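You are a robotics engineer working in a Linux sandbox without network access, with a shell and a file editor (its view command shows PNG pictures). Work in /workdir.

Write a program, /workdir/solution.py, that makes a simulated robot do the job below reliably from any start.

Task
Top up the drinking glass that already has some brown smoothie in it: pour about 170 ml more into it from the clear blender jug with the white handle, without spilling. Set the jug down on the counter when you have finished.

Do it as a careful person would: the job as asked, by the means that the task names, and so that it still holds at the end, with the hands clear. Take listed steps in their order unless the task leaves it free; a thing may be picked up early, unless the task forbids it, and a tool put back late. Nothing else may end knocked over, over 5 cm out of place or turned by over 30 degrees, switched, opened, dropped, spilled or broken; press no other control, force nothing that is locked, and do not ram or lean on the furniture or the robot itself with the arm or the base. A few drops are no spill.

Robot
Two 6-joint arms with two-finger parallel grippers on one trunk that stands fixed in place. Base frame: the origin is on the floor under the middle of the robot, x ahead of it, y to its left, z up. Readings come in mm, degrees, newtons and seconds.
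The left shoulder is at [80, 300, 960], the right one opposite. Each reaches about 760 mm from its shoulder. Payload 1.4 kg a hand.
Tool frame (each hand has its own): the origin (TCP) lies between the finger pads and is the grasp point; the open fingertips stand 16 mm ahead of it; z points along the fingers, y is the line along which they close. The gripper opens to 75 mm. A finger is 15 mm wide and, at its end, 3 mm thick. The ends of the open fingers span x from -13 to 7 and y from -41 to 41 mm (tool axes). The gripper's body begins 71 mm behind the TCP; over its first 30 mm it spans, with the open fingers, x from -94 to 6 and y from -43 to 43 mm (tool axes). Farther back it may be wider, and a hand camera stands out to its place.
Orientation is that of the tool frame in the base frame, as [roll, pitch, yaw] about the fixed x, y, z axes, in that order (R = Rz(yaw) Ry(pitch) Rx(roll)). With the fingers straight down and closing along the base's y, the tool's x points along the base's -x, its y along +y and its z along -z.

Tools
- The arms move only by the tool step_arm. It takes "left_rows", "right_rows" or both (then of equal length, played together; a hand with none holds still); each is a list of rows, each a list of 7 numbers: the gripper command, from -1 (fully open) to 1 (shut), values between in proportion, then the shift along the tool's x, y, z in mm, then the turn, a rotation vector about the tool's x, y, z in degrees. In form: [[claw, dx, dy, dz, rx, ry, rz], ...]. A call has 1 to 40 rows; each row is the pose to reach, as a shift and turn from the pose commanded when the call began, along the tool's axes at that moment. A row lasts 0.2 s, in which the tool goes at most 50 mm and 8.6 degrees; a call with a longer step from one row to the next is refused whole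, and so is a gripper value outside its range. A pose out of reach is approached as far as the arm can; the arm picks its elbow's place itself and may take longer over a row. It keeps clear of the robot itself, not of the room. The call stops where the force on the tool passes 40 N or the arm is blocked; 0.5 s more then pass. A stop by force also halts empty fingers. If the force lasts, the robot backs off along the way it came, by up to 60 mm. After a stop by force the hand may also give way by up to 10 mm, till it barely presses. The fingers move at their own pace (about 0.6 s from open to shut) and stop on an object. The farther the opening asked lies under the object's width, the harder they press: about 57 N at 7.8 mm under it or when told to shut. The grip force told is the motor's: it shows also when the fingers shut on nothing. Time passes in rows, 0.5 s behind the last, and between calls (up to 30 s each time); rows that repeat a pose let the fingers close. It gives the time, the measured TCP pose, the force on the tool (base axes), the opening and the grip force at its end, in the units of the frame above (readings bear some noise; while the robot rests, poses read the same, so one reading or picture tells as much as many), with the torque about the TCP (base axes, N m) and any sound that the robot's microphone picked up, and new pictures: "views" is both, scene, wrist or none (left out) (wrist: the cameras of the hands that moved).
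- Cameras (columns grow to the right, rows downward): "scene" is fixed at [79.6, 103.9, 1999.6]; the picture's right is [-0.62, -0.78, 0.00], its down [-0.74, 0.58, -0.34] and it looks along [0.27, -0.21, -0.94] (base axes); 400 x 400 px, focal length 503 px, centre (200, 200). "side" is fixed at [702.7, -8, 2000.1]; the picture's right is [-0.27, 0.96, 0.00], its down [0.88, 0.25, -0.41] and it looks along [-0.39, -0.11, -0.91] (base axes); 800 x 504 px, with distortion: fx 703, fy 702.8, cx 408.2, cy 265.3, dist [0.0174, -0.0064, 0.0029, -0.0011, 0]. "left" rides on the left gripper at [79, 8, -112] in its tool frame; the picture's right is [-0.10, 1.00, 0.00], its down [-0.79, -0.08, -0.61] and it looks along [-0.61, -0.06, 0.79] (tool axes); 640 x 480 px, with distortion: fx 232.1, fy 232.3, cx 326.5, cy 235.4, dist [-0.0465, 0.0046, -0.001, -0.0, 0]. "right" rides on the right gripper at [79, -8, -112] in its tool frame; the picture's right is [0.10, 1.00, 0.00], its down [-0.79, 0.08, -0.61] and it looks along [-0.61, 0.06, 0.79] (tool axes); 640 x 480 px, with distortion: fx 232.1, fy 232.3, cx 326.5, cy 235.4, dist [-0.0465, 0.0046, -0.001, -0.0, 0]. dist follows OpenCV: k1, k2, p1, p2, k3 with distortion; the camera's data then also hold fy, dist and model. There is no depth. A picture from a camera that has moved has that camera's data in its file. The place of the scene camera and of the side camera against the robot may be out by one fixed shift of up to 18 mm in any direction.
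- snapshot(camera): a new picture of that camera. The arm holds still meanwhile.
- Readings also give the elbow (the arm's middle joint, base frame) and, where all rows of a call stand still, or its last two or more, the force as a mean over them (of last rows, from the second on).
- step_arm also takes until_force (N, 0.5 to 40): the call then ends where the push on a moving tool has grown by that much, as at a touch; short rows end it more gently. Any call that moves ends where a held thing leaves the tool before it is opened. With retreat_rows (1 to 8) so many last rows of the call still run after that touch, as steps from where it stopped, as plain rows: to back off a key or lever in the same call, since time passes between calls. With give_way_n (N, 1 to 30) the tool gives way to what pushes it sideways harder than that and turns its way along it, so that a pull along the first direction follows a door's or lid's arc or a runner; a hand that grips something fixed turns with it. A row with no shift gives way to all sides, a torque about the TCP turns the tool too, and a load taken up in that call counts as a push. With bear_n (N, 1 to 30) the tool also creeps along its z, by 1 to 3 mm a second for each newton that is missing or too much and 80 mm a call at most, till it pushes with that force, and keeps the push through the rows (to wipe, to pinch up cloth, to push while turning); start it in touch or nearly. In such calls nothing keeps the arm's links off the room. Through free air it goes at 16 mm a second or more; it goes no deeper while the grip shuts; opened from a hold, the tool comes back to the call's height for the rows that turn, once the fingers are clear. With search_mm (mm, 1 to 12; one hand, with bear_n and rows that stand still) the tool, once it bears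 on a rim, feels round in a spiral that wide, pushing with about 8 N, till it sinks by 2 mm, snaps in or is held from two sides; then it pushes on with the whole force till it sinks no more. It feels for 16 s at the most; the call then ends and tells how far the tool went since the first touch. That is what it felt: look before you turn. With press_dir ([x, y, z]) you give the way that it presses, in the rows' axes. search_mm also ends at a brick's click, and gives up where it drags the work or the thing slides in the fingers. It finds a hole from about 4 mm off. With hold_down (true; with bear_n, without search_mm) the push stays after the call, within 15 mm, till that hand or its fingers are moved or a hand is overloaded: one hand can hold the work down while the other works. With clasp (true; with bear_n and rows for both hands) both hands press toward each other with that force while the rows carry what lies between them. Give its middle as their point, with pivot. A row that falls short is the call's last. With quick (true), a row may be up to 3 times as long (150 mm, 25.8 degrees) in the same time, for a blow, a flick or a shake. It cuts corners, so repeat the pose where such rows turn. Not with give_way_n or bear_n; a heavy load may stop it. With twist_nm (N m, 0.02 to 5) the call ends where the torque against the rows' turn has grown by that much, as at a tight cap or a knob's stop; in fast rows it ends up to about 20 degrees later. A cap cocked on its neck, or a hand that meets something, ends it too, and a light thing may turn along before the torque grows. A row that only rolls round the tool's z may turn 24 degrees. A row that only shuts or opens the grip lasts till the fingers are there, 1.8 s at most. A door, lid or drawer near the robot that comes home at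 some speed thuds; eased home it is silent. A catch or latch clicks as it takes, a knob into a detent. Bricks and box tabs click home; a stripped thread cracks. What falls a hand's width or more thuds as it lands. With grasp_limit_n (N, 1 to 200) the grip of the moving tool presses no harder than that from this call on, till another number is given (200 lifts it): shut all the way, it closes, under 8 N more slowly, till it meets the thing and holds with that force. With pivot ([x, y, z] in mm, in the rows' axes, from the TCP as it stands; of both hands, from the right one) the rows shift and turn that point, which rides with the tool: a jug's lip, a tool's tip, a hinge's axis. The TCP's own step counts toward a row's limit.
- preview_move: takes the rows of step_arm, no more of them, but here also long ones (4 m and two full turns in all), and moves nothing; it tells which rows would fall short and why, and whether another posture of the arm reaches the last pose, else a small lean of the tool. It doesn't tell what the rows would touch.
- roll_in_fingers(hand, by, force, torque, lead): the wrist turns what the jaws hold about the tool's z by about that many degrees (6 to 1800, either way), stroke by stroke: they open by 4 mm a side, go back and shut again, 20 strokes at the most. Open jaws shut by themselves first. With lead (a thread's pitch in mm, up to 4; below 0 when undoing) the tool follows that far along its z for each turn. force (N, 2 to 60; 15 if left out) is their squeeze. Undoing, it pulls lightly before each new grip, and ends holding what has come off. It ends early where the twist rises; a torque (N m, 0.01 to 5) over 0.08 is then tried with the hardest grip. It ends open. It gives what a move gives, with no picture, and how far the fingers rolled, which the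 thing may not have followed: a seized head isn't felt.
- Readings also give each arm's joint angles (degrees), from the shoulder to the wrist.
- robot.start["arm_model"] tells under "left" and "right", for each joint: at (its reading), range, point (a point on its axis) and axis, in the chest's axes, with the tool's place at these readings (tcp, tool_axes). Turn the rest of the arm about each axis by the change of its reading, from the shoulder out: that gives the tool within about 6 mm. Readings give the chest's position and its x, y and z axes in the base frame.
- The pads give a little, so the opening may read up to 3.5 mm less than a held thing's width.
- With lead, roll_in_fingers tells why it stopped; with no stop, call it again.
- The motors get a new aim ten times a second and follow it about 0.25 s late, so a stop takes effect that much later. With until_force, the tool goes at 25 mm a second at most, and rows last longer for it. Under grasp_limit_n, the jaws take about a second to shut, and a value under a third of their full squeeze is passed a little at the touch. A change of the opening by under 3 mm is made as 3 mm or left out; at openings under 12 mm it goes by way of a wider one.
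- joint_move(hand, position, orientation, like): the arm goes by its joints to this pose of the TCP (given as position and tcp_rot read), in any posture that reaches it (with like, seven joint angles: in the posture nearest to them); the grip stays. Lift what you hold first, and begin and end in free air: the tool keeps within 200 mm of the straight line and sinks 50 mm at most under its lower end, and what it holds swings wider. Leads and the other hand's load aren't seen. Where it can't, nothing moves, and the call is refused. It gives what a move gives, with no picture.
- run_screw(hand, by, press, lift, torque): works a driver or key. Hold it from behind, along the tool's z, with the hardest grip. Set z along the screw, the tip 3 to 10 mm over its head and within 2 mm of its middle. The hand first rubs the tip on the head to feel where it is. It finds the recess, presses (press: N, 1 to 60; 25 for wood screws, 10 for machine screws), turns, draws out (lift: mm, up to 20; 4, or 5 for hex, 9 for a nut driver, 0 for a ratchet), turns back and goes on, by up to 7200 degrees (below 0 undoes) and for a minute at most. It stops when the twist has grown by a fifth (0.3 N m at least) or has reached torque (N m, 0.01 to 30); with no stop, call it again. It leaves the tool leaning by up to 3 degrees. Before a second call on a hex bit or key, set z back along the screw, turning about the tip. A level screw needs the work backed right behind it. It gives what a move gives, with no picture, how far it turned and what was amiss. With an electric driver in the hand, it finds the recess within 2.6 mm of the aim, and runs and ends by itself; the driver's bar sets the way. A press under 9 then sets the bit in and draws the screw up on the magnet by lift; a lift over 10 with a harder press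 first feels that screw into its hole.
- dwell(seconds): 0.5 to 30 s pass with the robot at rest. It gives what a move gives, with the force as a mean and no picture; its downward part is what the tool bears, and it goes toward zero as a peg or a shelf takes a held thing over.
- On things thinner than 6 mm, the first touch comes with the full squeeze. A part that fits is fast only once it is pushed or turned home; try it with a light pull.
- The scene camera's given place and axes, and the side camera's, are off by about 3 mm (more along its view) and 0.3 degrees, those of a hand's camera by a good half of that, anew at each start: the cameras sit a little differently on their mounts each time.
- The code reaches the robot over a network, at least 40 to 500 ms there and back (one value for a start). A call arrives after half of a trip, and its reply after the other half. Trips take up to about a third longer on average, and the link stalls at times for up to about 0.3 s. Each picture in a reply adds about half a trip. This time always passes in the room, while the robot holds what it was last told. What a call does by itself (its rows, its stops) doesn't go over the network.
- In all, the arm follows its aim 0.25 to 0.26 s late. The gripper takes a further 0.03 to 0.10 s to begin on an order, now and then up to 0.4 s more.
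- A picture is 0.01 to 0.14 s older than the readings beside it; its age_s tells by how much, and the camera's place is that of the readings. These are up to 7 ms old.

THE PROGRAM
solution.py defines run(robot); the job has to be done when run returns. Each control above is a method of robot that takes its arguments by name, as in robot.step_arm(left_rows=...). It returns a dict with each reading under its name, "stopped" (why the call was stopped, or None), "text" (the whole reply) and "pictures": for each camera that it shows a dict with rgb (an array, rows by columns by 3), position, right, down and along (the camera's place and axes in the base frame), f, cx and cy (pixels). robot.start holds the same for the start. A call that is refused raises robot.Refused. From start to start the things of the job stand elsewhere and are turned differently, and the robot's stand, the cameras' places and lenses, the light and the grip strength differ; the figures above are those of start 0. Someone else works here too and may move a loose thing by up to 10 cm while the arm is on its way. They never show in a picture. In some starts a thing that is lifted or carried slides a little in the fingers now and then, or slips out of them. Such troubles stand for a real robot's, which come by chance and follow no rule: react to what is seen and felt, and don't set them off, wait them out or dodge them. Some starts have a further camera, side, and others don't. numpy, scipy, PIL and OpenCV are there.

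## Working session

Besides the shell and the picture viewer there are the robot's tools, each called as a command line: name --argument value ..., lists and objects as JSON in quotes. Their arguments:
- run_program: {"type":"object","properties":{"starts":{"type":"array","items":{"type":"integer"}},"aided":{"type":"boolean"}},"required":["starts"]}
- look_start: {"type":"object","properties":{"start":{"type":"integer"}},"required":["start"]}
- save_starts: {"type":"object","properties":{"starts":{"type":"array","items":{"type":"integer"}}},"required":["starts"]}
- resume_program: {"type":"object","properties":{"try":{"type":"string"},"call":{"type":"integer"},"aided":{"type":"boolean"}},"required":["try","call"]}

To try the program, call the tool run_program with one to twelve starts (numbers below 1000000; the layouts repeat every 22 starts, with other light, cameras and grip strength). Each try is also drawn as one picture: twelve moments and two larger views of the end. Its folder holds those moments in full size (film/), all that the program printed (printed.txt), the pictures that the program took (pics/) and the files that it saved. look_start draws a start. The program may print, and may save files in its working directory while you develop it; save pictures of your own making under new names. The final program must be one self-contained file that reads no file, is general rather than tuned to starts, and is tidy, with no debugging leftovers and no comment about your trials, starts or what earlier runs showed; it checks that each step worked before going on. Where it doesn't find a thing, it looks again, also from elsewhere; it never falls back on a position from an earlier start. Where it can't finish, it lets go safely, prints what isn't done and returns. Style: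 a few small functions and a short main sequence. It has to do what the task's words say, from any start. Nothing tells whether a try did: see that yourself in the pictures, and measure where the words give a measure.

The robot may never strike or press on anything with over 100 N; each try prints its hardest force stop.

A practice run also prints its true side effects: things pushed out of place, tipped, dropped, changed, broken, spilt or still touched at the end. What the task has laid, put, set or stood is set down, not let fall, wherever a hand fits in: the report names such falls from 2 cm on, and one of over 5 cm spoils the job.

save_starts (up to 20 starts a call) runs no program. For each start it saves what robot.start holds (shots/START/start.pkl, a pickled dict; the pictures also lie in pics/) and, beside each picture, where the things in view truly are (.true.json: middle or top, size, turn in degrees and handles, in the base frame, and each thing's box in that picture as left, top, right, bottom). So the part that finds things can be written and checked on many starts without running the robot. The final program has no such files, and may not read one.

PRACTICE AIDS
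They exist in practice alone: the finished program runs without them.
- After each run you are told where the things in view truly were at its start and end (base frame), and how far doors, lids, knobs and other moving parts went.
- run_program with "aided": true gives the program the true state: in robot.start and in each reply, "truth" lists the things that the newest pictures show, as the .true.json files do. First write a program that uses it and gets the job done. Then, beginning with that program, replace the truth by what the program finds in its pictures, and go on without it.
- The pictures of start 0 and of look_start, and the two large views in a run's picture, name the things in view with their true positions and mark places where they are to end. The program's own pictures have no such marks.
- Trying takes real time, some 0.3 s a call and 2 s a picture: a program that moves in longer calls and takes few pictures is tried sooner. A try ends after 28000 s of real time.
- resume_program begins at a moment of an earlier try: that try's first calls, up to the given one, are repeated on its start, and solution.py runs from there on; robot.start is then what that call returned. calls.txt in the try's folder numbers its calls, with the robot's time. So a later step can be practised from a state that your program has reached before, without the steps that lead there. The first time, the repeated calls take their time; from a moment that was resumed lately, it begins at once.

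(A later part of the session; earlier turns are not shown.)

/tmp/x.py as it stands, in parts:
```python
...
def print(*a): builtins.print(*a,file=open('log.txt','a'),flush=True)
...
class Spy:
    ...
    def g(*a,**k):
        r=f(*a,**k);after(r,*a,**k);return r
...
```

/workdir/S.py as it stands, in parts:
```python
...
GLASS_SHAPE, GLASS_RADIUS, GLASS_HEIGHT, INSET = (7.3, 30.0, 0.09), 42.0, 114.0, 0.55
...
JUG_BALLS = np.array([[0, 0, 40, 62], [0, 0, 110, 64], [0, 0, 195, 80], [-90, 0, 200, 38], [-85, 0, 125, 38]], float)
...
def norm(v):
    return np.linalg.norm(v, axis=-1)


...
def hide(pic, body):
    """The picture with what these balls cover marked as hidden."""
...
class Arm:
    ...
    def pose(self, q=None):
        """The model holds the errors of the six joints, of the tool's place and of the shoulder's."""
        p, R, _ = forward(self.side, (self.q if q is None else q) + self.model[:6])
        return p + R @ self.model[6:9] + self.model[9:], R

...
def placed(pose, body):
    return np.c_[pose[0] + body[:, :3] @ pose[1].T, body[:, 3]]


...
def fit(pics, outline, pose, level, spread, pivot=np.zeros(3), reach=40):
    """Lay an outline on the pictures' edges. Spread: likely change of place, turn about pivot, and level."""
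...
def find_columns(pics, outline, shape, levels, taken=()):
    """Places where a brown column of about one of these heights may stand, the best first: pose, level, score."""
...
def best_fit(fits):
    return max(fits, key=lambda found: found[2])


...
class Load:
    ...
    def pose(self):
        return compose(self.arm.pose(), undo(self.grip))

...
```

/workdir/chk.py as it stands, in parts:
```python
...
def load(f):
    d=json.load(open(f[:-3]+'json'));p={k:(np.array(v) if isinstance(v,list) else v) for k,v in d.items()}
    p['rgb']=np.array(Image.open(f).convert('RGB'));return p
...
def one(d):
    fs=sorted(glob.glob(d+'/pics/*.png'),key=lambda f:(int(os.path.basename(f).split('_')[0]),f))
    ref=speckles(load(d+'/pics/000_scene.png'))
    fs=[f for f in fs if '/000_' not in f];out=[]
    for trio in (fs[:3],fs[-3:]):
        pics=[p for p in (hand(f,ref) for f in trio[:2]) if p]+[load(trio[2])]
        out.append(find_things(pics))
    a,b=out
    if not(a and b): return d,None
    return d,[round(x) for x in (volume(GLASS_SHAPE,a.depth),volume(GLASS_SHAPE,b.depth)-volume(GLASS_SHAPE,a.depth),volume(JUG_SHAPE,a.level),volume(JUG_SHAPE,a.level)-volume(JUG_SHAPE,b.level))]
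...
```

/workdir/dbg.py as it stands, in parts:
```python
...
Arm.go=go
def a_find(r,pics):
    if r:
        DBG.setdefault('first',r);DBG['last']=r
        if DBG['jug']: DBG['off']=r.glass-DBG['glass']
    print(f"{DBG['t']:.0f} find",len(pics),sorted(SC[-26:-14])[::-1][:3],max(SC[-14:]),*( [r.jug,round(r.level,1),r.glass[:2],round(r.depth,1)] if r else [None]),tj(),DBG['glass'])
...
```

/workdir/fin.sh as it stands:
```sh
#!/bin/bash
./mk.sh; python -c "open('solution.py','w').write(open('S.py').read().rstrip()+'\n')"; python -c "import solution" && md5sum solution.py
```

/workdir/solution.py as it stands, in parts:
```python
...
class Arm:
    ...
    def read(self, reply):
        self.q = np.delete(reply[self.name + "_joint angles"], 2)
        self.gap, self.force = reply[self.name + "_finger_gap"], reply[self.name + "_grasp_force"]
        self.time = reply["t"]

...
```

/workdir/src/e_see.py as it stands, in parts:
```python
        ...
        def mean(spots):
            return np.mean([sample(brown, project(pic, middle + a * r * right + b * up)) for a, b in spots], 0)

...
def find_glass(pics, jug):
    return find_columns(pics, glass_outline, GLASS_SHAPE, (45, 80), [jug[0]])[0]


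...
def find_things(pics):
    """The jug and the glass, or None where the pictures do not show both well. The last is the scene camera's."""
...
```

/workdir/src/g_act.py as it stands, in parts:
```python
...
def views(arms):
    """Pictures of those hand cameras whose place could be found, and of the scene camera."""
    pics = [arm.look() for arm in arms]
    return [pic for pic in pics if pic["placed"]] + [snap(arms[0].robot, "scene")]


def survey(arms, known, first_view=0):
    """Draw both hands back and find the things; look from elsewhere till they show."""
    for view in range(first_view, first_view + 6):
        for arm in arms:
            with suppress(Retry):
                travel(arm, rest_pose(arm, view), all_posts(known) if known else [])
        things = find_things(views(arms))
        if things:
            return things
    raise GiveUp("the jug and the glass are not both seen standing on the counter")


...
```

run_program --starts '[187890,22010,380878,390475,514432,87374]' --aided true

```text
start 187890: the program ran to its end; ended at 158 s after 110 calls; force stops 0; side effects: jug tipped; jug on the floor; spilled 409 ml or g; something was spilt; picture: runs/072_start187890/film.png
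truly, at the start (base frame, mm): blender jug middle [489.0, -174.0, 1063.0], turned 2.0 degrees; patterned glass middle [557.0, 82.0, 997.0], turned -6.0 degrees; top left drawer middle [624.0, 445.0, 813.0], slid to 0.0 (shut 0.0, open 475.0); pulse button middle [653.0, 540.0, 986.0], slid to -0.0 (shut 0.0, open 4.0)
truly, at the end (base frame, mm): blender jug middle [251.0, 217.0, 50.0], turned 54.0 degrees; patterned glass middle [557.0, 82.0, 997.0], turned -6.0 degrees
truly, parts that move: top left drawer slides from 0 (shut) to 475 (open) mm: 0 at the start, 0 to 0 on the way, 0 at the end; pulse button slides from 0 (shut) to 4 (open) mm: -0 at the start, -0 to -0 on the way, -0 at the end

start 22010: the program ran to its end; ended at 112 s after 91 calls; force stops 0; side effects: none; picture: runs/072_start22010/film.png
truly, at the start (base frame, mm): blender jug middle [489.0, -174.0, 1063.0], turned 2.0 degrees; patterned glass middle [557.0, 82.0, 997.0], turned -6.0 degrees; top left drawer middle [624.0, 445.0, 813.0], slid to 0.0 (shut 0.0, open 475.0); pulse button middle [653.0, 540.0, 986.0], slid to -0.0 (shut 0.0, open 4.0)
truly, at the end (base frame, mm): blender jug middle [408.0, -57.0, 1063.0], turned -28.0 degrees; patterned glass middle [557.0, 82.0, 997.0], turned -6.0 degrees
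truly, parts that move: top left drawer slides from 0 (shut) to 475 (open) mm: 0 at the start, 0 to 0 on the way, 0 at the end; pulse button slides from 0 (shut) to 4 (open) mm: -0 at the start, -0 to -0 on the way, -0 at the end

start 380878: the program ran to its end; ended at 116 s after 151 calls; force stops 0; side effects: none; picture: runs/072_start380878/film.png
truly, at the start (base frame, mm): blender jug middle [594.0, -164.0, 1063.0], turned -105.0 degrees; patterned glass middle [587.0, 124.0, 997.0], turned -7.0 degrees; top left drawer middle [624.0, 445.0, 813.0], slid to 0.0 (shut 0.0, open 475.0); pulse button middle [653.0, 540.0, 986.0], slid to -0.0 (shut 0.0, open 4.0)
truly, at the end (base frame, mm): blender jug middle [591.0, -161.0, 1063.0], turned -105.0 degrees; patterned glass middle [587.0, 124.0, 997.0], turned -7.0 degrees
truly, parts that move: top left drawer slides from 0 (shut) to 475 (open) mm: 0 at the start, 0 to 0 on the way, 0 at the end; pulse button slides from 0 (shut) to 4 (open) mm: -0 at the start, -0 to -0 on the way, -0 at the end

start 390475: the program ran to its end; ended at 85 s after 95 calls; force stops 0; side effects: none; picture: runs/072_start390475/film.png
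truly, at the start (base frame, mm): blender jug middle [550.0, -117.0, 1063.0], turned 7.0 degrees; patterned glass middle [524.0, 96.0, 997.0], turned -57.0 degrees; pulse button middle [603.0, 490.0, 986.0], slid to -0.0 (shut 0.0, open 4.0); top left drawer middle [574.0, 395.0, 813.0], slid to 0.0 (shut 0.0, open 475.0); blender speed dial middle [597.0, 550.0, 993.0], turned to 0.0 degrees (shut 0.0, open 135.0); spinach leaf middle [643.0, -463.0, 960.0], turned -101.0 degrees; spinach leaf middle [656.0, -586.0, 958.0], turned -124.0 degrees
truly, at the end (base frame, mm): blender jug middle [348.0, -16.0, 1063.0], turned 29.0 degrees; patterned glass middle [524.0, 96.0, 997.0], turned -57.0 degrees; pulse button middle [603.0, 490.0, 986.0], slid to -0.0 (shut 0.0, open 4.0)
truly, parts that move: pulse button slides from 0 (shut) to 4 (open) mm: -0 at the start, -0 to -0 on the way, -0 at the end; top left drawer slides from 0 (shut) to 475 (open) mm: 0 at the start, 0 to 0 on the way, 0 at the end; blender speed dial turns from 0 (shut) to 135 (open) degrees: 0 at the start, 0 to 0 on the way, 0 at the end

start 514432: the program ran to its end; ended at 154 s after 154 calls; force stops 0; side effects: none; picture: runs/072_start514432/film.png
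truly, at the start (base frame, mm): blender jug middle [499.0, -85.0, 1063.0], turned -112.0 degrees; patterned glass middle [467.0, 123.0, 997.0], turned -110.0 degrees; top left drawer middle [574.0, 495.0, 813.0], slid to 0.0 (shut 0.0, open 475.0); pulse button middle [603.0, 590.0, 986.0], slid to -0.0 (shut 0.0, open 4.0); spinach leaf middle [643.0, -363.0, 960.0], turned -101.0 degrees; dish cloth middle [465.0, -828.0, 941.0], its own corners [[350.0, -784.0, 941.0], [351.0, -785.0, 943.0], [569.0, -769.0, 943.0], [569.0, -767.0, 941.0]], 52% lying open
truly, at the end (base frame, mm): blender jug middle [493.0, -96.0, 1063.0], turned -85.0 degrees; patterned glass middle [467.0, 123.0, 997.0], turned -110.0 degrees
truly, parts that move: top left drawer slides from 0 (shut) to 475 (open) mm: 0 at the start, 0 to 0 on the way, 0 at the end; pulse button slides from 0 (shut) to 4 (open) mm: -0 at the start, -0 to -0 on the way, -0 at the end

start 87374: the program ran to its end; ended at 131 s after 134 calls; force stops 0; side effects: none; picture: runs/072_start87374/film.png
truly, at the start (base frame, mm): blender jug middle [615.0, -85.0, 1063.0], turned 15.0 degrees; patterned glass middle [547.0, 169.0, 997.0], turned 123.0 degrees; top left drawer middle [624.0, 445.0, 813.0], slid to 0.0 (shut 0.0, open 475.0); pulse button middle [653.0, 540.0, 986.0], slid to -0.0 (shut 0.0, open 4.0)
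truly, at the end (base frame, mm): blender jug middle [423.0, 32.0, 1063.0], turned -4.0 degrees; patterned glass middle [547.0, 169.0, 997.0], turned 123.0 degrees
truly, parts that move: top left drawer slides from 0 (shut) to 475 (open) mm: 0 at the start, 0 to 0 on the way, 0 at the end; pulse button slides from 0 (shut) to 4 (open) mm: -0 at the start, -0 to -0 on the way, -0 at the end
```

```bash
cd /workdir && for d in runs/072*; do echo == $d; grep -E "PLAN|EMU|HOIST|SOUND|Error|Retry|GiveUp" $d/log.txt | cut -c1-100 | tr '\n' '|'; echo;  grep -A6 "STAND" $d/log.txt | cut -c1-150 | sed 's/  */ /g' | sed 's/check.*gap/gap/; s/err.*\] /t/'| grep -v "find\|END\|MEM\|PLAN" | tr '\n' '|'; echo; done
```

```text
== runs/072_start187890
PLAN L+ p3 s0 POUR 20 (2.74) |  SOUND 78.6 .2, -292.9, 1151.8]|EMU at 1 0.0 0.1 [ 439.2 -115.8  960. ] 370.5|<run_path>.GiveUp: the jug and the glass are not both seen standing on the counter ['run', '_run', '|
STAND true yaw 54.0 tilt 88 [251.0, 217.0, 50.0] 370.5|91 sight None [0.06, 0.07, 0.07] true yaw 54.0 tilt 88 [251.0, 217.0, 50.0]|STOOD true yaw 54.0 tilt 88 [251.0, 217.0, 50.0]|Looking again: the jug is not to be seen in the fingers|
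== runs/072_start22010
PLAN L+ p3 s0 POUR 20 (2.74) |EMU at 2 30.5 6.8 [435.9 -70.7 960. ] 388.5|PLAN R- p-4 s0 POUR 10 (2.53) |
STAND true yaw -23.0 tilt 24 [401.0, -113.0, 1078.0] 388.5|92 gap 16.7 [-3.3 11.5 26.6] [ 27.3 6.5 -36.8] t24|99 gap 16.7 [-1.5 9.4 19.9] [ 20.7 6.1 -39.3] t0|STOOD true yaw -28.0 tilt 0 [408.0, -57.0, 1063.0]|Looking again: the jug has slid in the fingers|
== runs/072_start380878
PLAN R- p-12 s0 POUR 0 (3.68) |EMU at 3 32.0 7.1 [409.  59. 960.] 364.5|PLAN R- p-4 s0 POUR -20 (4.08) |
STAND true yaw -105.0 tilt 0 [591.0, -161.0, 1063.0] 364.5|105 gap 21.2 [ 3.8 -0.6 25.5] [-15.8 -1.8 -4.6] t0|STOOD true yaw -105.0 tilt 0 [591.0, -161.0, 1063.0]|Looking again: the handle does not sit firmly in the fingers|
== runs/072_start390475
PLAN L+ p3 s0 POUR 20 (2.94) |EMU at 2 0.0 0.1 [379.5   0.  960. ] 324.0|PLAN L+ p-4 s0 POUR 10 (2.36) |
STAND true yaw 29.0 tilt 0 [348.0, -16.0, 1063.0] 324.0|77 sight None [5, 0.07, 0.07, 0.11] true yaw 29.0 tilt 0 [348.0, -16.0, 1063.0]|STOOD true yaw 29.0 tilt 0 [348.0, -16.0, 1063.0]|Looking again: the jug is not to be seen in the fingers|
== runs/072_start514432
PLAN R- p3 s0 POUR 10 (3.65) |EMU at 3 29.4 6.9 [325.8  23.8 960. ] 328.5|PLAN R- p-4 s0 POUR 20 (2.86) |
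STAND true yaw -98.0 tilt 4 [497.0, -87.0, 1066.0] 328.5|135 gap 17.7 [ 0.4 -1.9 17.3] [-32.2 2.7 6.2] t4|139 gap 16.9 [-0.3 -2.6 14.8] [-29.1 1.5 8. ] t2|STOOD true yaw -85.0 tilt 2 [491.0, -93.0, 1063.0]|Looking again: the jug has slid in the fingers|
== runs/072_start87374
PLAN L+ p3 s0 POUR 30 (2.97) |EMU at 1 34.3 5.5 [446.3  15.4 960. ] 396.0|<run_path>.GiveUp: the jug and the glass are not both seen standing on the counter ['run', '_run', '|
STAND true yaw -2.0 tilt 19 [424.0, -11.0, 1075.0] 396.0|75 gap 19.0 [ 9.3 2.8 27.4] [ 26. 1.5 -33.8] t19|80 gap 18.5 [ 9.3 2.1 21.6] [ 25.1 0.7 -34.7] t0|STOOD true yaw -4.0 tilt 0 [424.0, 32.0, 1063.0]|Looking again: the jug has slid in the fingers|
```

```bash
cd /workdir && grep find runs/072_start87374/log.txt | sed 's/  */ /g'; sed -n '/^def find_glass/,$p' src/e_see.py; grep -n "def jug_guesses" -A25 src/e_see.py
```

```text
5 find 3 [0.37, 0.29, 0.29] 0.42 [644. -83.5 15.3] 99.5 [555.3 159.6] 40.8 true yaw 15.0 tilt 0 [615.0, -85.0, 1063.0] [547. 169. 940.]
88 find 3 [0.43, 0.43, 0.29] 0.3 None true yaw -4.0 tilt 0 [423.0, 32.0, 1063.0] [547. 169. 940.]
95 find 3 [0.4, 0.25, 0.24] 0.28 None true yaw -4.0 tilt 0 [423.0, 32.0, 1063.0] [547. 169. 940.]
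106 find 3 [0.43, 0.32, 0.28] 0.27 None true yaw -4.0 tilt 0 [423.0, 32.0, 1063.0] [547. 169. 940.]
114 find 3 [0.43, 0.3, 0.28] 0.29 None true yaw -4.0 tilt 0 [423.0, 32.0, 1063.0] [547. 169. 940.]
120 find 3 [0.39, 0.25, 0.25] 0.28 None true yaw -4.0 tilt 0 [423.0, 32.0, 1063.0] [547. 169. 940.]
130 find 3 [0.43, 0.31, 0.28] 0.28 None true yaw -4.0 tilt 0 [423.0, 32.0, 1063.0] [547. 169. 940.]
def find_glass(pics, jug):
    return find_columns(pics, glass_outline, GLASS_SHAPE, (45, 80), [jug[0]])[0]


def jug_guesses(pics, place):
    """The few poses of a jug at this place in which its handle meets most edges."""
    poses = [(place, turn(EZ, yaw)) for yaw in range(0, 360, 3)]
    scores = sum(np.array([edges(pic, *draw(pic, handle_outline, pose, 0), 8)[0][:, 14:19].max(1).mean()
                           for pose in poses]) for pic in pics)
    peaks = scores * (scores == maximum_filter1d(scores, 9, mode="wrap"))
    return [poses[i] for i in np.argsort(-peaks)[:4]]


def best_fit(fits):
    return max(fits, key=lambda found: found[2])


def find_things(pics):
    """The jug and the glass, or None where the pictures do not show both well. The last is the scene camera's."""
    jug, level, good = best_fit(fit(pics, whole_jug_outline, pose, level, [5, 5, 0, 0, 0, 4, 4])
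                                for column, level, _ in find_columns(pics, column_outline, JUG_SHAPE, (72, 92))[:3]
                                for pose in jug_guesses(pics, column[0]))
    glass, depth, fair = find_glass(pics, jug)
    if good < 0.24 or fair < 0.3:
        return None
    return Things(stance(jug), level, glass[0], depth, counter_edge(pics[-1]))
182:def jug_guesses(pics, place):
183-    """The few poses of a jug at this place in which its handle meets most edges."""
184-    poses = [(place, turn(EZ, yaw)) for yaw in range(0, 360, 3)]
185-    scores = sum(np.array([edges(pic, *draw(pic, handle_outline, pose, 0), 8)[0][:, 14:19].max(1).mean()
186-                           for pose in poses]) for pic in pics)
187-    peaks = scores * (scores == maximum_filter1d(scores, 9, mode="wrap"))
188-    return [poses[i] for i in np.argsort(-peaks)[:4]]
189-
190-
191-def best_fit(fits):
192-    return max(fits, key=lambda found: found[2])
193-
194-
195-def find_things(pics):
196-    """The jug and the glass, or None where the pictures do not show both well. The last is the scene camera's."""
197-    jug, level, good = best_fit(fit(pics, whole_jug_outline, pose, level, [5, 5, 0, 0, 0, 4, 4])
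198-                                for column, level, _ in find_columns(pics, column_outline, JUG_SHAPE, (72, 92))[:3]
199-                                for pose in jug_guesses(pics, column[0]))
200-    glass, depth, fair = find_glass(pics, jug)
201-    if good < 0.24 or fair < 0.3:
202-        return None
203-    return Things(stance(jug), level, glass[0], depth, counter_edge(pics[-1]))
```

View /workdir/runs/072_start87374/film.png

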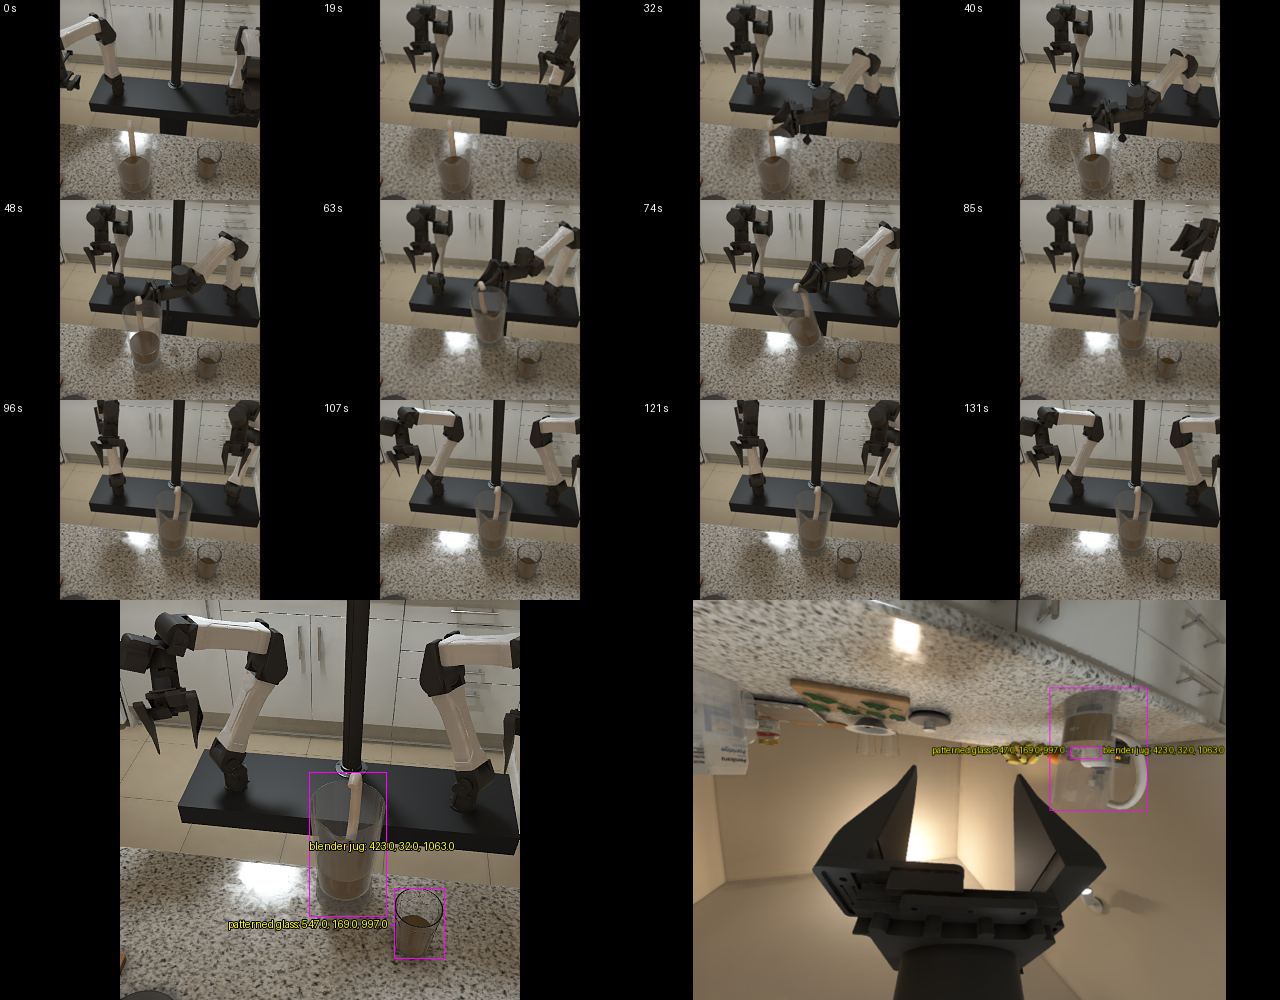

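```bash
cd /workdir && sed -n 1,181p src/e_see.py; grep -n "def hide" -A14 src/b_cam.py
```

```text
# Finding the jug and the glass --------------------------------------------------------------------

HANDLE_CURVE = CubicSpline(np.arange(12), np.insert(HANDLE_KNOTS, 1, 0, axis=1))
HANDLE, HANDLE_WAY = HANDLE_CURVE(np.arange(0.5, 10.6, 0.5)), unit(HANDLE_CURVE(np.arange(0.5, 10.6, 0.5), 1))


def radius(shape, z):
    return shape[1] + shape[2] * (z - shape[0])


def volume(shape, level):
    """Millilitres in an upright vessel."""
    a, b = shape[1] - INSET, radius(shape, level) - INSET
    return np.pi * (level - shape[0]) * (a * a + a * b + b * b) / 3000


def wall(shape, angles, z):
    r = radius(shape, z)
    return np.stack(np.broadcast_arrays(r * np.cos(angles), r * np.sin(angles), z), -1)


def arc(shape, angles, height):
    """Points along a vessel's wall at height(angle), and their way there."""
    here, ahead = (wall(shape, a, height(a)) for a in (angles, angles + 0.01))
    return np.c_[here, unit(ahead - here)]


def sides(shape, angles, z):
    """Points on a vessel's wall, and the way up the wall."""
    here = wall(shape, angles, z)
    return np.c_[here, wall(shape, angles, z + 1) - here]


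def column_outline(eye, up, level, shape=JUG_SHAPE):
    """Outline of the smoothie in a vessel's own axes: sides, floor, and the surface's near and far edge."""
    def surface(angles):
        lean = up[0] * np.cos(angles) + up[1] * np.sin(angles)
        return np.maximum((level - lean * radius(shape, 0)) / (up[2] + shape[2] * lean), shape[0])

    facing, fan = np.arctan2(eye[1], eye[0]), np.linspace(-0.8, 0.8, 9)
    half = np.arccos(min(radius(shape, level) / np.hypot(*eye[:2]), 0.7))
    angles = facing + np.repeat([half, -half], 6)
    z = shape[0] + (surface(angles) - shape[0]) * np.tile(np.linspace(0.08, 0.92, 6), 2)
    return np.vstack([sides(shape, angles, z),
                      arc(shape, facing + fan * half, lambda _: shape[0]),
                      arc(shape, facing + fan * half, surface),
                      arc(shape, facing + np.pi + fan * (np.pi - half), surface)])


def handle_outline(eye, *_):
    """Both edges of the handle. Like every outline: rows of a point and the line's way there."""
    out = unit(np.cross(HANDLE_WAY, HANDLE - eye))
    out = out * np.hypot(7 * norm(out[:, ::2]), 10 * out[:, 1])[:, None]
    return np.vstack([np.c_[HANDLE + out, HANDLE_WAY], np.c_[HANDLE - out, HANDLE_WAY]])


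def jug_outline(eye, up, level):
    """The jug's handle and its smoothie."""
    return np.vstack([handle_outline(eye), column_outline(eye, up, level)])


def whole_jug_outline(eye, up, level):
    """The same with the clear wall's sides, rim and foot."""
    facing, half = np.arctan2(eye[1], eye[0]), np.arccos(min(60 / np.hypot(*eye[:2]), 0.7))
    return np.vstack([jug_outline(eye, up, level),
                      sides(JUG_WALL, facing + np.repeat([half, -half], 8), np.tile(np.linspace(10, 225, 8), 2)),
                      arc(JUG_WALL, np.linspace(0.6, 2 * np.pi - 0.6, 12), lambda _: JUG_HEIGHT),
                      arc(JUG_WALL, facing + np.linspace(-0.8, 0.8, 5) * half, lambda _: 0)])


def glass_outline(eye, up, level):
    """The glass's smoothie and its rim."""
    angles = np.arange(14) * np.pi / 7 + np.arctan2(eye[1], eye[0])
    rim = arc((0, GLASS_RADIUS, 0), angles, lambda _: GLASS_HEIGHT)
    return np.vstack([column_outline(eye, up, level, GLASS_SHAPE), rim])


def colours(pic):
    """Brightness and redness, on a log scale."""
    if "colours" not in pic:
        image = blur(np.log(pic["rgb"] + np.float32(8)), 0.7)
        pic["colours"] = np.dstack([image.mean(2), 1.5 * (image[..., 0] - image[..., 2])])
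    return pic["colours"]


def draw(pic, outline, pose, level):
    """Pixels of an outline, and its way there."""
    p, R = pose
    lines = outline((pic["position"] - p) @ R, R[2], level)
    uv = project(pic, p + lines[:, :3] @ R.T)
    return uv, project(pic, p + (lines[:, :3] + lines[:, 3:]) @ R.T) - uv


def edges(pic, uv, way, reach):
    """Edge strength across an outline, at steps of half a pixel out to reach pixels; and the way across."""
    across, steps = unit(way)[:, ::-1] * [1, -1], np.arange(-2 * reach - 2, 2 * reach + 3) / 2
    along = np.linspace(-4.5, 4.5, 7)[:, None, None] * way[:, None, None]
    spots = uv[:, None, None] + along + steps[:, None] * across[:, None, None]
    band = sample(colours(pic), spots).mean(1)
    strength = np.tanh(norm(band[:, 4:] - band[:, :-4]) / 0.15)
    seen = in_view(pic, spots[:, 3, 2:-2])
    usual = (strength * seen).sum(1, keepdims=True) / (seen.sum(1, keepdims=True) + 1e-6)
    return (strength - usual) * seen, across


def fit(pics, outline, pose, level, spread, pivot=np.zeros(3), reach=40):
    """Lay an outline on the pictures' edges. Spread: likely change of place, turn about pivot, and level."""
    def state(x):
        p, R = about(pivot, turn(x[3:6], 1))
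        return compose(pose, (p + x[:3], R)), level + x[6]

    random, x, spread = np.random.default_rng(0), np.zeros(7), np.array(spread) + 1e-4
    for scale in (1, 0.4, 0.15):
        tables, slopes = [], []
        for pic in pics:
            uv, way = draw(pic, outline, *state(x))
            table, across = edges(pic, uv, way, reach)
            moved = np.array([draw(pic, outline, *state(x + d))[0] for d in 0.1 * np.eye(7)])
            tables.append(table)
            slopes.append(20 * ((moved - uv) * across).sum(2))
        table, slope = np.vstack(tables), np.hstack(slopes)
        step, cover = np.zeros(7), np.diag(spread * scale) ** 2
        for soft in (6 * scale, 4 * scale, 3 * scale, 2 * scale, 1 * scale, 0.1):
            tries = random.multivariate_normal(step, cover, 800)
            spots = np.dstack(np.broadcast_arrays(tries @ slope + 2 * reach, np.arange(len(table))))
            scores = sample(cv2.GaussianBlur(table, (25, 1), soft), spots).sum(1)
            best = tries[np.argsort((((x + tries) / spread) ** 2).sum(1) / 4 - scores)[:30]]
            step, cover = best.mean(0), 1.5 * np.cov(best.T) + 0.03 * cover
        x = x + step
    return (*state(x), scores.max() / max(20, table.any(1).sum()))


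def brownness(pic):
    """How much darker and redder than the counter each pixel is, from 0 to 1."""
    near = MAP[100:330:5, 150:650:5]
    uv = project(pic, near)
    good = in_view(pic, uv) & (norm(near - pic["position"]) < 3.2 * (pic["position"][2] - COUNTER))
    light, red = np.moveaxis(colours(pic) - np.median(sample(blur(colours(pic), 2), uv)[good], 0), -1, 0)
    return np.clip(red / 0.3, 0, 1) * np.clip((-light - 0.1) / 0.4, 0, 1)


def column_map(pics, shape, level):
    """For places on the counter, how well a brown column there fits all the pictures."""
    places, total, count = MAP[50:350:4, 100:700:4], 0, 0.3
    r, middle = radius(shape, level), places + EZ * (shape[0] + level) / 2
    for pic in pics:
        brown = blur(brownness(pic), 1)
        view = unit(middle - pic["position"])
        right = unit(np.cross(view, EZ))
        up = np.cross(right, view)
        up = up * ((level - shape[0]) / 2 * up[..., 2:] + r * abs(view[..., 2:]))

        def mean(spots):
            return np.mean([sample(brown, project(pic, middle + a * r * right + b * up)) for a, b in spots], 0)

        inside = mean([(a, b) for a in (-0.75, -0.3, 0.3, 0.75) for b in (-0.5, 0, 0.5)])
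        outside = mean([(1.35, 0), (-1.35, 0), (1.3, -0.6), (-1.3, -0.6), (0.5, -1.5), (-0.5, -1.5)])
        seen = in_view(pic, project(pic, middle))
        total, count = total + seen * np.log(0.15 + inside * (1 - outside) ** 2), count + seen
    return places, np.exp((total + 0.3 * np.log(0.15)) / count) * (count > 2)


def find_columns(pics, outline, shape, levels, taken=()):
    """Places where a brown column of about one of these heights may stand, the best first: pose, level, score."""
    fits = []
    for level in levels:
        places, scores = column_map(pics, shape, level)
        for place in taken:
            scores[norm(places - place) < 100] = 0
        for _ in range(7):
            place = places[np.unravel_index(scores.argmax(), scores.shape)]
            scores[norm(places - place) < 40] = 0
            fits.append(fit(pics, outline, (place, np.eye(3)), level, [15, 15, 0, 0, 0, 0, 14]))
    fits.sort(key=lambda found: max(0, abs(found[1] - np.mean(levels)) - 35) / 50 - found[2])
    return [a for i, a in enumerate(fits) if all(norm(a[0][0] - b[0][0]) > 50 for b in fits[:i])]


def find_glass(pics, jug):
    return find_columns(pics, glass_outline, GLASS_SHAPE, (45, 80), [jug[0]])[0]


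43:def hide(pic, body):
44-    """The picture with what these balls cover marked as hidden."""
45-    mask = np.zeros(pic["rgb"].shape[:2], np.uint8) + pic.get("hidden", 0)
46-    for *centre, size in body:
47-        depth = (centre - pic["position"]) @ pic["along"]
48-        if depth > 0.3 * norm(centre - pic["position"]):
49-            cv2.circle(mask, project(pic, centre).astype(int).tolist(), int(size * pic["f"] / depth), 255, -1)
50-    return dict(pic, hidden=mask)
51-
52-
53-def displaced(pic, error):
54-    """The picture with its camera shifted and turned by this error."""
55-    R = turn(error[3:], 1)
56-    eye, (p, tool) = pic["position"] + error[:3], pic["tool"]
57-    axes = {k: R @ pic[k] for k in ("right", "down", "along")}
```

```bash
cd /workdir && cat > y6.py <<'E'
import os;os.environ['OMP_NUM_THREADS']='1'
import sys,glob,pickle
from multiprocessing import Pool
from S import *
np.set_printoptions(precision=0,suppress=True,linewidth=200)
def loadrec(d):
    F,P=pickle.load(open(d+'/rec.pkl','rb'))
    def pic(k): return {n:(cv2.imdecode(v,-1) if n in('rgb','hidden') else v) for n,v in P[k].items()}
    return F,pic
def one(d):
    F,pic=loadrec(d);out=[];seen=set()
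    for i,f in enumerate(F):
        if f['outline']=='glass_outline' and f['args'] and f['args'][0][0]==15 and tuple(f['pics']) not in seen:
            seen.add(tuple(f['pics']))
            if len(seen)>7: break
            pics=[pic(k) for k in f['pics']]
            prev=[g for g in F[max(0,i-12):i] if g['outline']=='whole_jug_outline'];jug=best_fit(g['result'] for g in prev)[0]
            body=placed(jug,JUG_BALLS[:2]);T=f['glass']
            A=find_columns(pics,glass_outline,GLASS_SHAPE,(45,80),[jug[0]])
            B=find_columns([hide(p,body) for p in pics],glass_outline,GLASS_SHAPE,(45,80),[jug[0]])
            def refit(pose,level,_):
                sh=[hide(p,body) if norm(jug[0]-p['position'])<norm(pose[0]-p['position']) else p for p in pics]
                return fit(sh,glass_outline,pose,level,[4,4,0,0,0,0,4])
            C=[refit(*a) for a in A[:3]]
            def s(X):
                t=[x for x in X if norm(x[0][0]-T)<35];w=[x for x in X if norm(x[0][0]-T)>=35]
                return (f"{t[0][2]:.2f} d{t[0][1]:.1f}" if t else 'none')+(' ' if norm(X[0][0][0]-T)<35 else '!')+f"({w[0][2]:.2f})"
            out.append(f"{d[5:]} t{f['t']:.0f} n{len(pics)} plain {s(A)} | mask {s(B)} | refit {s(C)}")
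    return out
if __name__=='__main__':
    with Pool(2) as P:
        for o in P.imap(one,[d for a in sys.argv[1:] for d in sorted(glob.glob('runs/'+a))]): print(*o,sep='\n',flush=True)
E
timeout 570 python y6.py "072_start87374" "065*" "072_start22010" "072_start390475" "071*"
```

```text
072_start87374 t5 n3 plain 0.42 d40.8 (0.21) | mask 0.42 d40.8 (0.21) | refit 0.42 d40.8 (0.21)
072_start87374 t88 n3 plain 0.30 d39.7 (0.19) | mask 0.31 d40.4 (0.18) | refit 0.31 d40.5 (0.18)
072_start87374 t95 n3 plain 0.28 d41.3 (0.20) | mask 0.29 d40.6 (0.20) | refit 0.29 d40.6 (0.20)
072_start87374 t106 n3 plain 0.24 d40.5 (0.20) | mask 0.30 d40.8 (0.21) | refit 0.30 d40.7 (0.21)
072_start87374 t114 n3 plain 0.29 d39.6 (0.18) | mask 0.30 d40.8 (0.17) | refit 0.30 d40.8 (0.14)
072_start87374 t120 n3 plain 0.28 d41.2 (0.20) | mask 0.30 d40.2 (0.20) | refit 0.30 d40.4 (0.20)
072_start87374 t130 n3 plain 0.25 d41.3 (0.21) | mask 0.31 d41.0 (0.19) | refit 0.30 d41.2 (0.20)
065_start146834 t6 n3 plain 0.40 d41.3 (0.20) | mask 0.40 d41.3 (0.20) | refit 0.40 d41.2 (0.20)
065_start146834 t68 n3 plain 0.40 d41.1 (0.17) | mask 0.40 d41.1 (0.19) | refit 0.40 d41.1 (0.17)
065_start146834 t140 n3 plain 0.37 d42.0 (0.19) | mask 0.35 d41.4 (0.18) | refit 0.35 d41.4 (0.18)
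065_start146834 t189 n3 plain 0.34 d42.0 (0.17) | mask 0.33 d41.5 (0.17) | refit 0.33 d41.6 (0.18)
065_start146834 t255 n3 plain 0.31 d41.6 (0.24) | mask 0.31 d41.1 (0.24) | refit 0.31 d41.5 (0.24)
065_start146834 t268 n3 plain 0.25 d43.2 (0.19) | mask 0.28 d40.7 (0.20) | refit 0.28 d40.5 (0.20)
065_start146834 t276 n3 plain 0.27 d42.1 (0.20) | mask 0.27 d40.0 (0.18) | refit 0.26 d40.1 (0.21)
072_start22010 t6 n3 plain 0.49 d41.3 (0.19) | mask 0.49 d41.3 (0.19) | refit 0.49 d41.3 (0.19)
072_start22010 t110 n3 plain 0.32 d42.8 (0.12) | mask 0.35 d41.1 (0.14) | refit 0.36 d41.3 (0.13)
072_start390475 t5 n3 plain 0.42 d41.4 (0.19) | mask 0.42 d41.4 (0.18) | refit 0.42 d41.3 (0.19)
072_start390475 t58 n2 plain 0.19 d39.4 (0.19) | mask 0.19 d39.4 (0.15) | refit 0.20 d39.6 (0.12)
072_start390475 t61 n2 plain 0.15 d69.3!(0.20) | mask none!(0.16) | refit none!(0.15)
072_start390475 t84 n3 plain 0.31 d41.6 (0.20) | mask 0.33 d41.3 (0.18) | refit 0.33 d41.6 (0.19)
071_start16203 t4 n3 plain 0.50 d41.1 (0.18) | mask 0.50 d41.2 (0.19) | refit 0.50 d41.1 (0.17)
071_start16203 t71 n3 plain 0.40 d42.2 (0.17) | mask 0.41 d41.4 (0.17) | refit 0.41 d41.2 (0.14)
071_start17304 t5 n3 plain 0.43 d41.4 (0.20) | mask 0.43 d41.4 (0.20) | refit 0.43 d41.4 (0.19)
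071_start17304 t86 n3 plain 0.32 d42.2 (0.17) | mask 0.33 d41.5 (0.16) | refit 0.33 d41.3 (0.15)
071_start214105 t6 n3 plain 0.45 d41.4 (0.21) | mask 0.43 d41.4 (0.17) | refit 0.43 d41.4 (0.15)
071_start214105 t52 n3 plain 0.42 d41.4 (0.21) | mask 0.40 d41.2 (0.21) | refit 0.40 d41.4 (0.21)
071_start214105 t69 n3 plain 0.21 d41.2 (0.15) | mask 0.19 d41.3 (0.15) | refit 0.19 d41.2 (0.13)
071_start214105 t119 n3 plain 0.39 d41.3 (0.22) | mask 0.39 d41.0 (0.15) | refit 0.39 d41.3 (0.21)
071_start214105 t169 n2 plain none!(0.21) | mask none!(0.21) | refit none!(0.21)
071_start214105 t198 n3 plain 0.30 d41.0 (0.30) | mask 0.29 d41.4 (0.28) | refit 0.29 d41.1 (0.29)
071_start384112 t6 n3 plain 0.51 d41.6 (0.17) | mask 0.51 d41.6 (0.16) | refit 0.51 d41.5 (0.16)
071_start384112 t243 n3 plain 0.51 d41.7 (0.18) | mask 0.51 d41.6 (0.16) | refit 0.51 d41.6 (0.15)
071_start683748 t5 n3 plain 0.47 d41.3 (0.28) | mask 0.47 d41.4 (0.28) | refit 0.47 d41.3 (0.27)
071_start683748 t60 n3 plain 0.47 d41.2 (0.25) | mask 0.47 d41.2 (0.21) | refit 0.47 d41.3 (0.26)
071_start683748 t138 n3 plain 0.46 d41.0 (0.18) | mask 0.46 d41.0 (0.19) | refit 0.46 d41.1 (0.18)
071_start7 t5 n3 plain 0.43 d40.5 (0.19) | mask 0.43 d40.5 (0.19) | refit 0.43 d40.4 (0.18)
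071_start7 t63 n2 plain 0.20 d78.1 (0.19) | mask 0.25 d106.5!(0.18) | refit 0.18 d79.5 (0.19)
071_start7 t69 n2 plain 0.18 d80.3!(0.19) | mask 0.12 d49.9!(0.19) | refit 0.15 d81.3!(0.19)
071_start7 t108 n3 plain 0.43 d40.9 (0.20) | mask 0.43 d40.9 (0.19) | refit 0.43 d40.9 (0.19)
071_start826379 t5 n3 plain 0.51 d41.2 (0.21) | mask 0.51 d41.1 (0.19) | refit 0.51 d41.2 (0.16)
071_start826379 t149 n3 plain 0.50 d41.3 (0.19) | mask 0.50 d41.1 (0.18) | refit 0.50 d41.2 (0.15)
071_start8819 t5 n3 plain 0.44 d41.3 (0.22) | mask 0.44 d41.3 (0.22) | refit 0.44 d41.3 (0.22)
071_start8819 t51 n3 plain 0.44 d41.1 (0.20) | mask 0.44 d41.3 (0.20) | refit 0.44 d41.1 (0.20)
071_start8819 t144 n3 plain 0.43 d41.1 (0.19) | mask 0.43 d41.1 (0.19) | refit 0.43 d41.0 (0.18)
```

```bash
cd /workdir && python - <<'E'
def sub(p,a,b):
    s=open(p).read();assert s.count(a)==1,(p,a);open(p,'w').write(s.replace(a,b))
sub('src/e_see.py','''            fits.append(fit(pics, outline, (place, np.eye(3)), level, [15, 15, 0, 0, 0, 0, 14]))
    fits.sort(key=lambda found: max(0, abs(found[1] - np.mean(levels)) - 35) / 50 - found[2])
''','''            pose, height, score = fit(pics, outline, (place, np.eye(3)), level, [15, 15, 0, 0, 0, 0, 14])
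            fits.append((pose, height, score - max(0, abs(height - np.mean(levels)) - 35) / 50))
    fits.sort(key=lambda found: -found[2])
''')
sub('src/e_see.py','''def find_glass(pics, jug):
    return find_columns(pics, glass_outline, GLASS_SHAPE, (45, 80), [jug[0]])[0]
''','''def find_glass(pics, jug, last=np.inf):
    """Pose, level and score of the glass; it may be partly hidden where it was last seen, so it counts more there."""
    return best_fit((pose, level, score + 0.08 * (norm(pose[0] - last) < 15))
                    for pose, level, score in find_columns(pics, glass_outline, GLASS_SHAPE, (45, 80), [jug[0]]))
''')
sub('src/e_see.py','def find_things(pics):','def find_things(pics, known=None):')
sub('src/e_see.py','find_glass(pics, jug)\n    if good','find_glass(pics, jug, known.glass if known else np.inf)\n    if good')
sub('src/g_act.py','find_things(views(arms))','find_things(views(arms), known)')
sub('dbg.py','def a_find(r,pics):','def a_find(r,pics,known=None):')
E
./fin.sh; awk 'length>120' solution.py; cat > y7.py <<'E'
from y6 import *
for d in ('runs/072_start87374','runs/065_start146834','runs/071_start214105'):
    F,pic=loadrec(d);seen=set();known=None
    for f in F:
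        if f['outline']=='column_outline' and tuple(f['pics']) not in seen and len(seen)<7:
            seen.add(tuple(f['pics']));t=find_things([pic(k) for k in f['pics']],known);known=t or known
            print(d,f['t'],t and (t.jug,t.glass,round(t.depth,1),t.edge))
E
python y7.py
```

```text
5363d084bf8e5da59ec714d273f4fdb1  solution.py
runs/072_start87374 5.2 (array([644., -84.,  15.]), array([555., 160., 940.]), np.float64(40.8), np.float64(396.0))
runs/072_start87374 88.2 (array([457.,  23.,  -4.]), array([555., 161., 940.]), np.float64(39.7), np.float64(397.5))
runs/072_start87374 94.9 (array([456.,  23.,  -4.]), array([555., 162., 940.]), np.float64(41.3), np.float64(397.5))
runs/072_start87374 105.8 (array([456.,  23.,  -4.]), array([555., 159., 940.]), np.float64(40.5), np.float64(397.5))
runs/072_start87374 113.9 (array([456.,  23.,  -4.]), array([555., 162., 940.]), np.float64(39.6), np.float64(397.5))
runs/072_start87374 120.1 (array([456.,  23.,  -4.]), array([555., 162., 940.]), np.float64(41.2), np.float64(397.5))
runs/072_start87374 130.5 (array([456.,  22.,  -4.]), array([556., 162., 940.]), np.float64(41.3), np.float64(397.5))
runs/065_start146834 5.6 (array([ 489., -105., -112.]), array([469., 125., 940.]), np.float64(41.3), np.float64(328.5))
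runs/065_start146834 68.0 (array([ 484., -105.,  -13.]), array([469., 125., 940.]), np.float64(41.1), np.float64(328.5))
runs/065_start146834 139.8 (array([490., -26., -58.]), array([466., 126., 940.]), np.float64(42.0), np.float64(328.5))
runs/065_start146834 189.1 (array([470., -11.,   8.]), array([466., 125., 940.]), np.float64(42.0), np.float64(328.5))
runs/065_start146834 255.3 (array([382.,  72.,   0.]), array([469., 129., 940.]), np.float64(41.6), np.float64(331.5))
runs/065_start146834 267.6 (array([382.,  72.,   0.]), array([464., 132., 940.]), np.float64(43.2), np.float64(331.5))
runs/065_start146834 275.7 (array([382.,  72.,   0.]), array([465., 131., 940.]), np.float64(42.1), np.float64(331.5))
runs/071_start214105 5.5 (array([ 428.,  -91., -157.]), array([511.,  93., 940.]), np.float64(41.4), np.float64(325.5))
runs/071_start214105 52.2 (array([ 429.,  -81., -137.]), array([511.,  92., 940.]), np.float64(41.4), np.float64(324.0))
runs/071_start214105 118.9 (array([ 422.,  -75., -140.]), array([511.,  92., 940.]), np.float64(41.3), np.float64(325.5))
runs/071_start214105 197.8 (array([ 383.,   21., -132.]), array([511.,  92., 940.]), np.float64(41.0), np.float64(325.5))
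```

```bash
cd /workdir && sed -i 's/def find_things(pics, known=None):/def find_things(pics, known):/' src/e_see.py && sed -i 's/find_things(pics))/find_things(pics,None))/' chk.py && ./fin.sh && awk 'length>120' solution.py; python -m pyflakes solution.py 2>&1 | head; rm -rf src_bak13; cp -r src src_bak13; cp solution.py cand_073.py; for s in 496168 148543 158846 853771 687008 136398 797635 175529 414052 663245 926108 817953; do ls -d runs/*_start$s 2>/dev/null; done
```

```text
e14f1594c7c94d4bcb097002e7b0c797  solution.py
python3.13: No module named pyflakes
```

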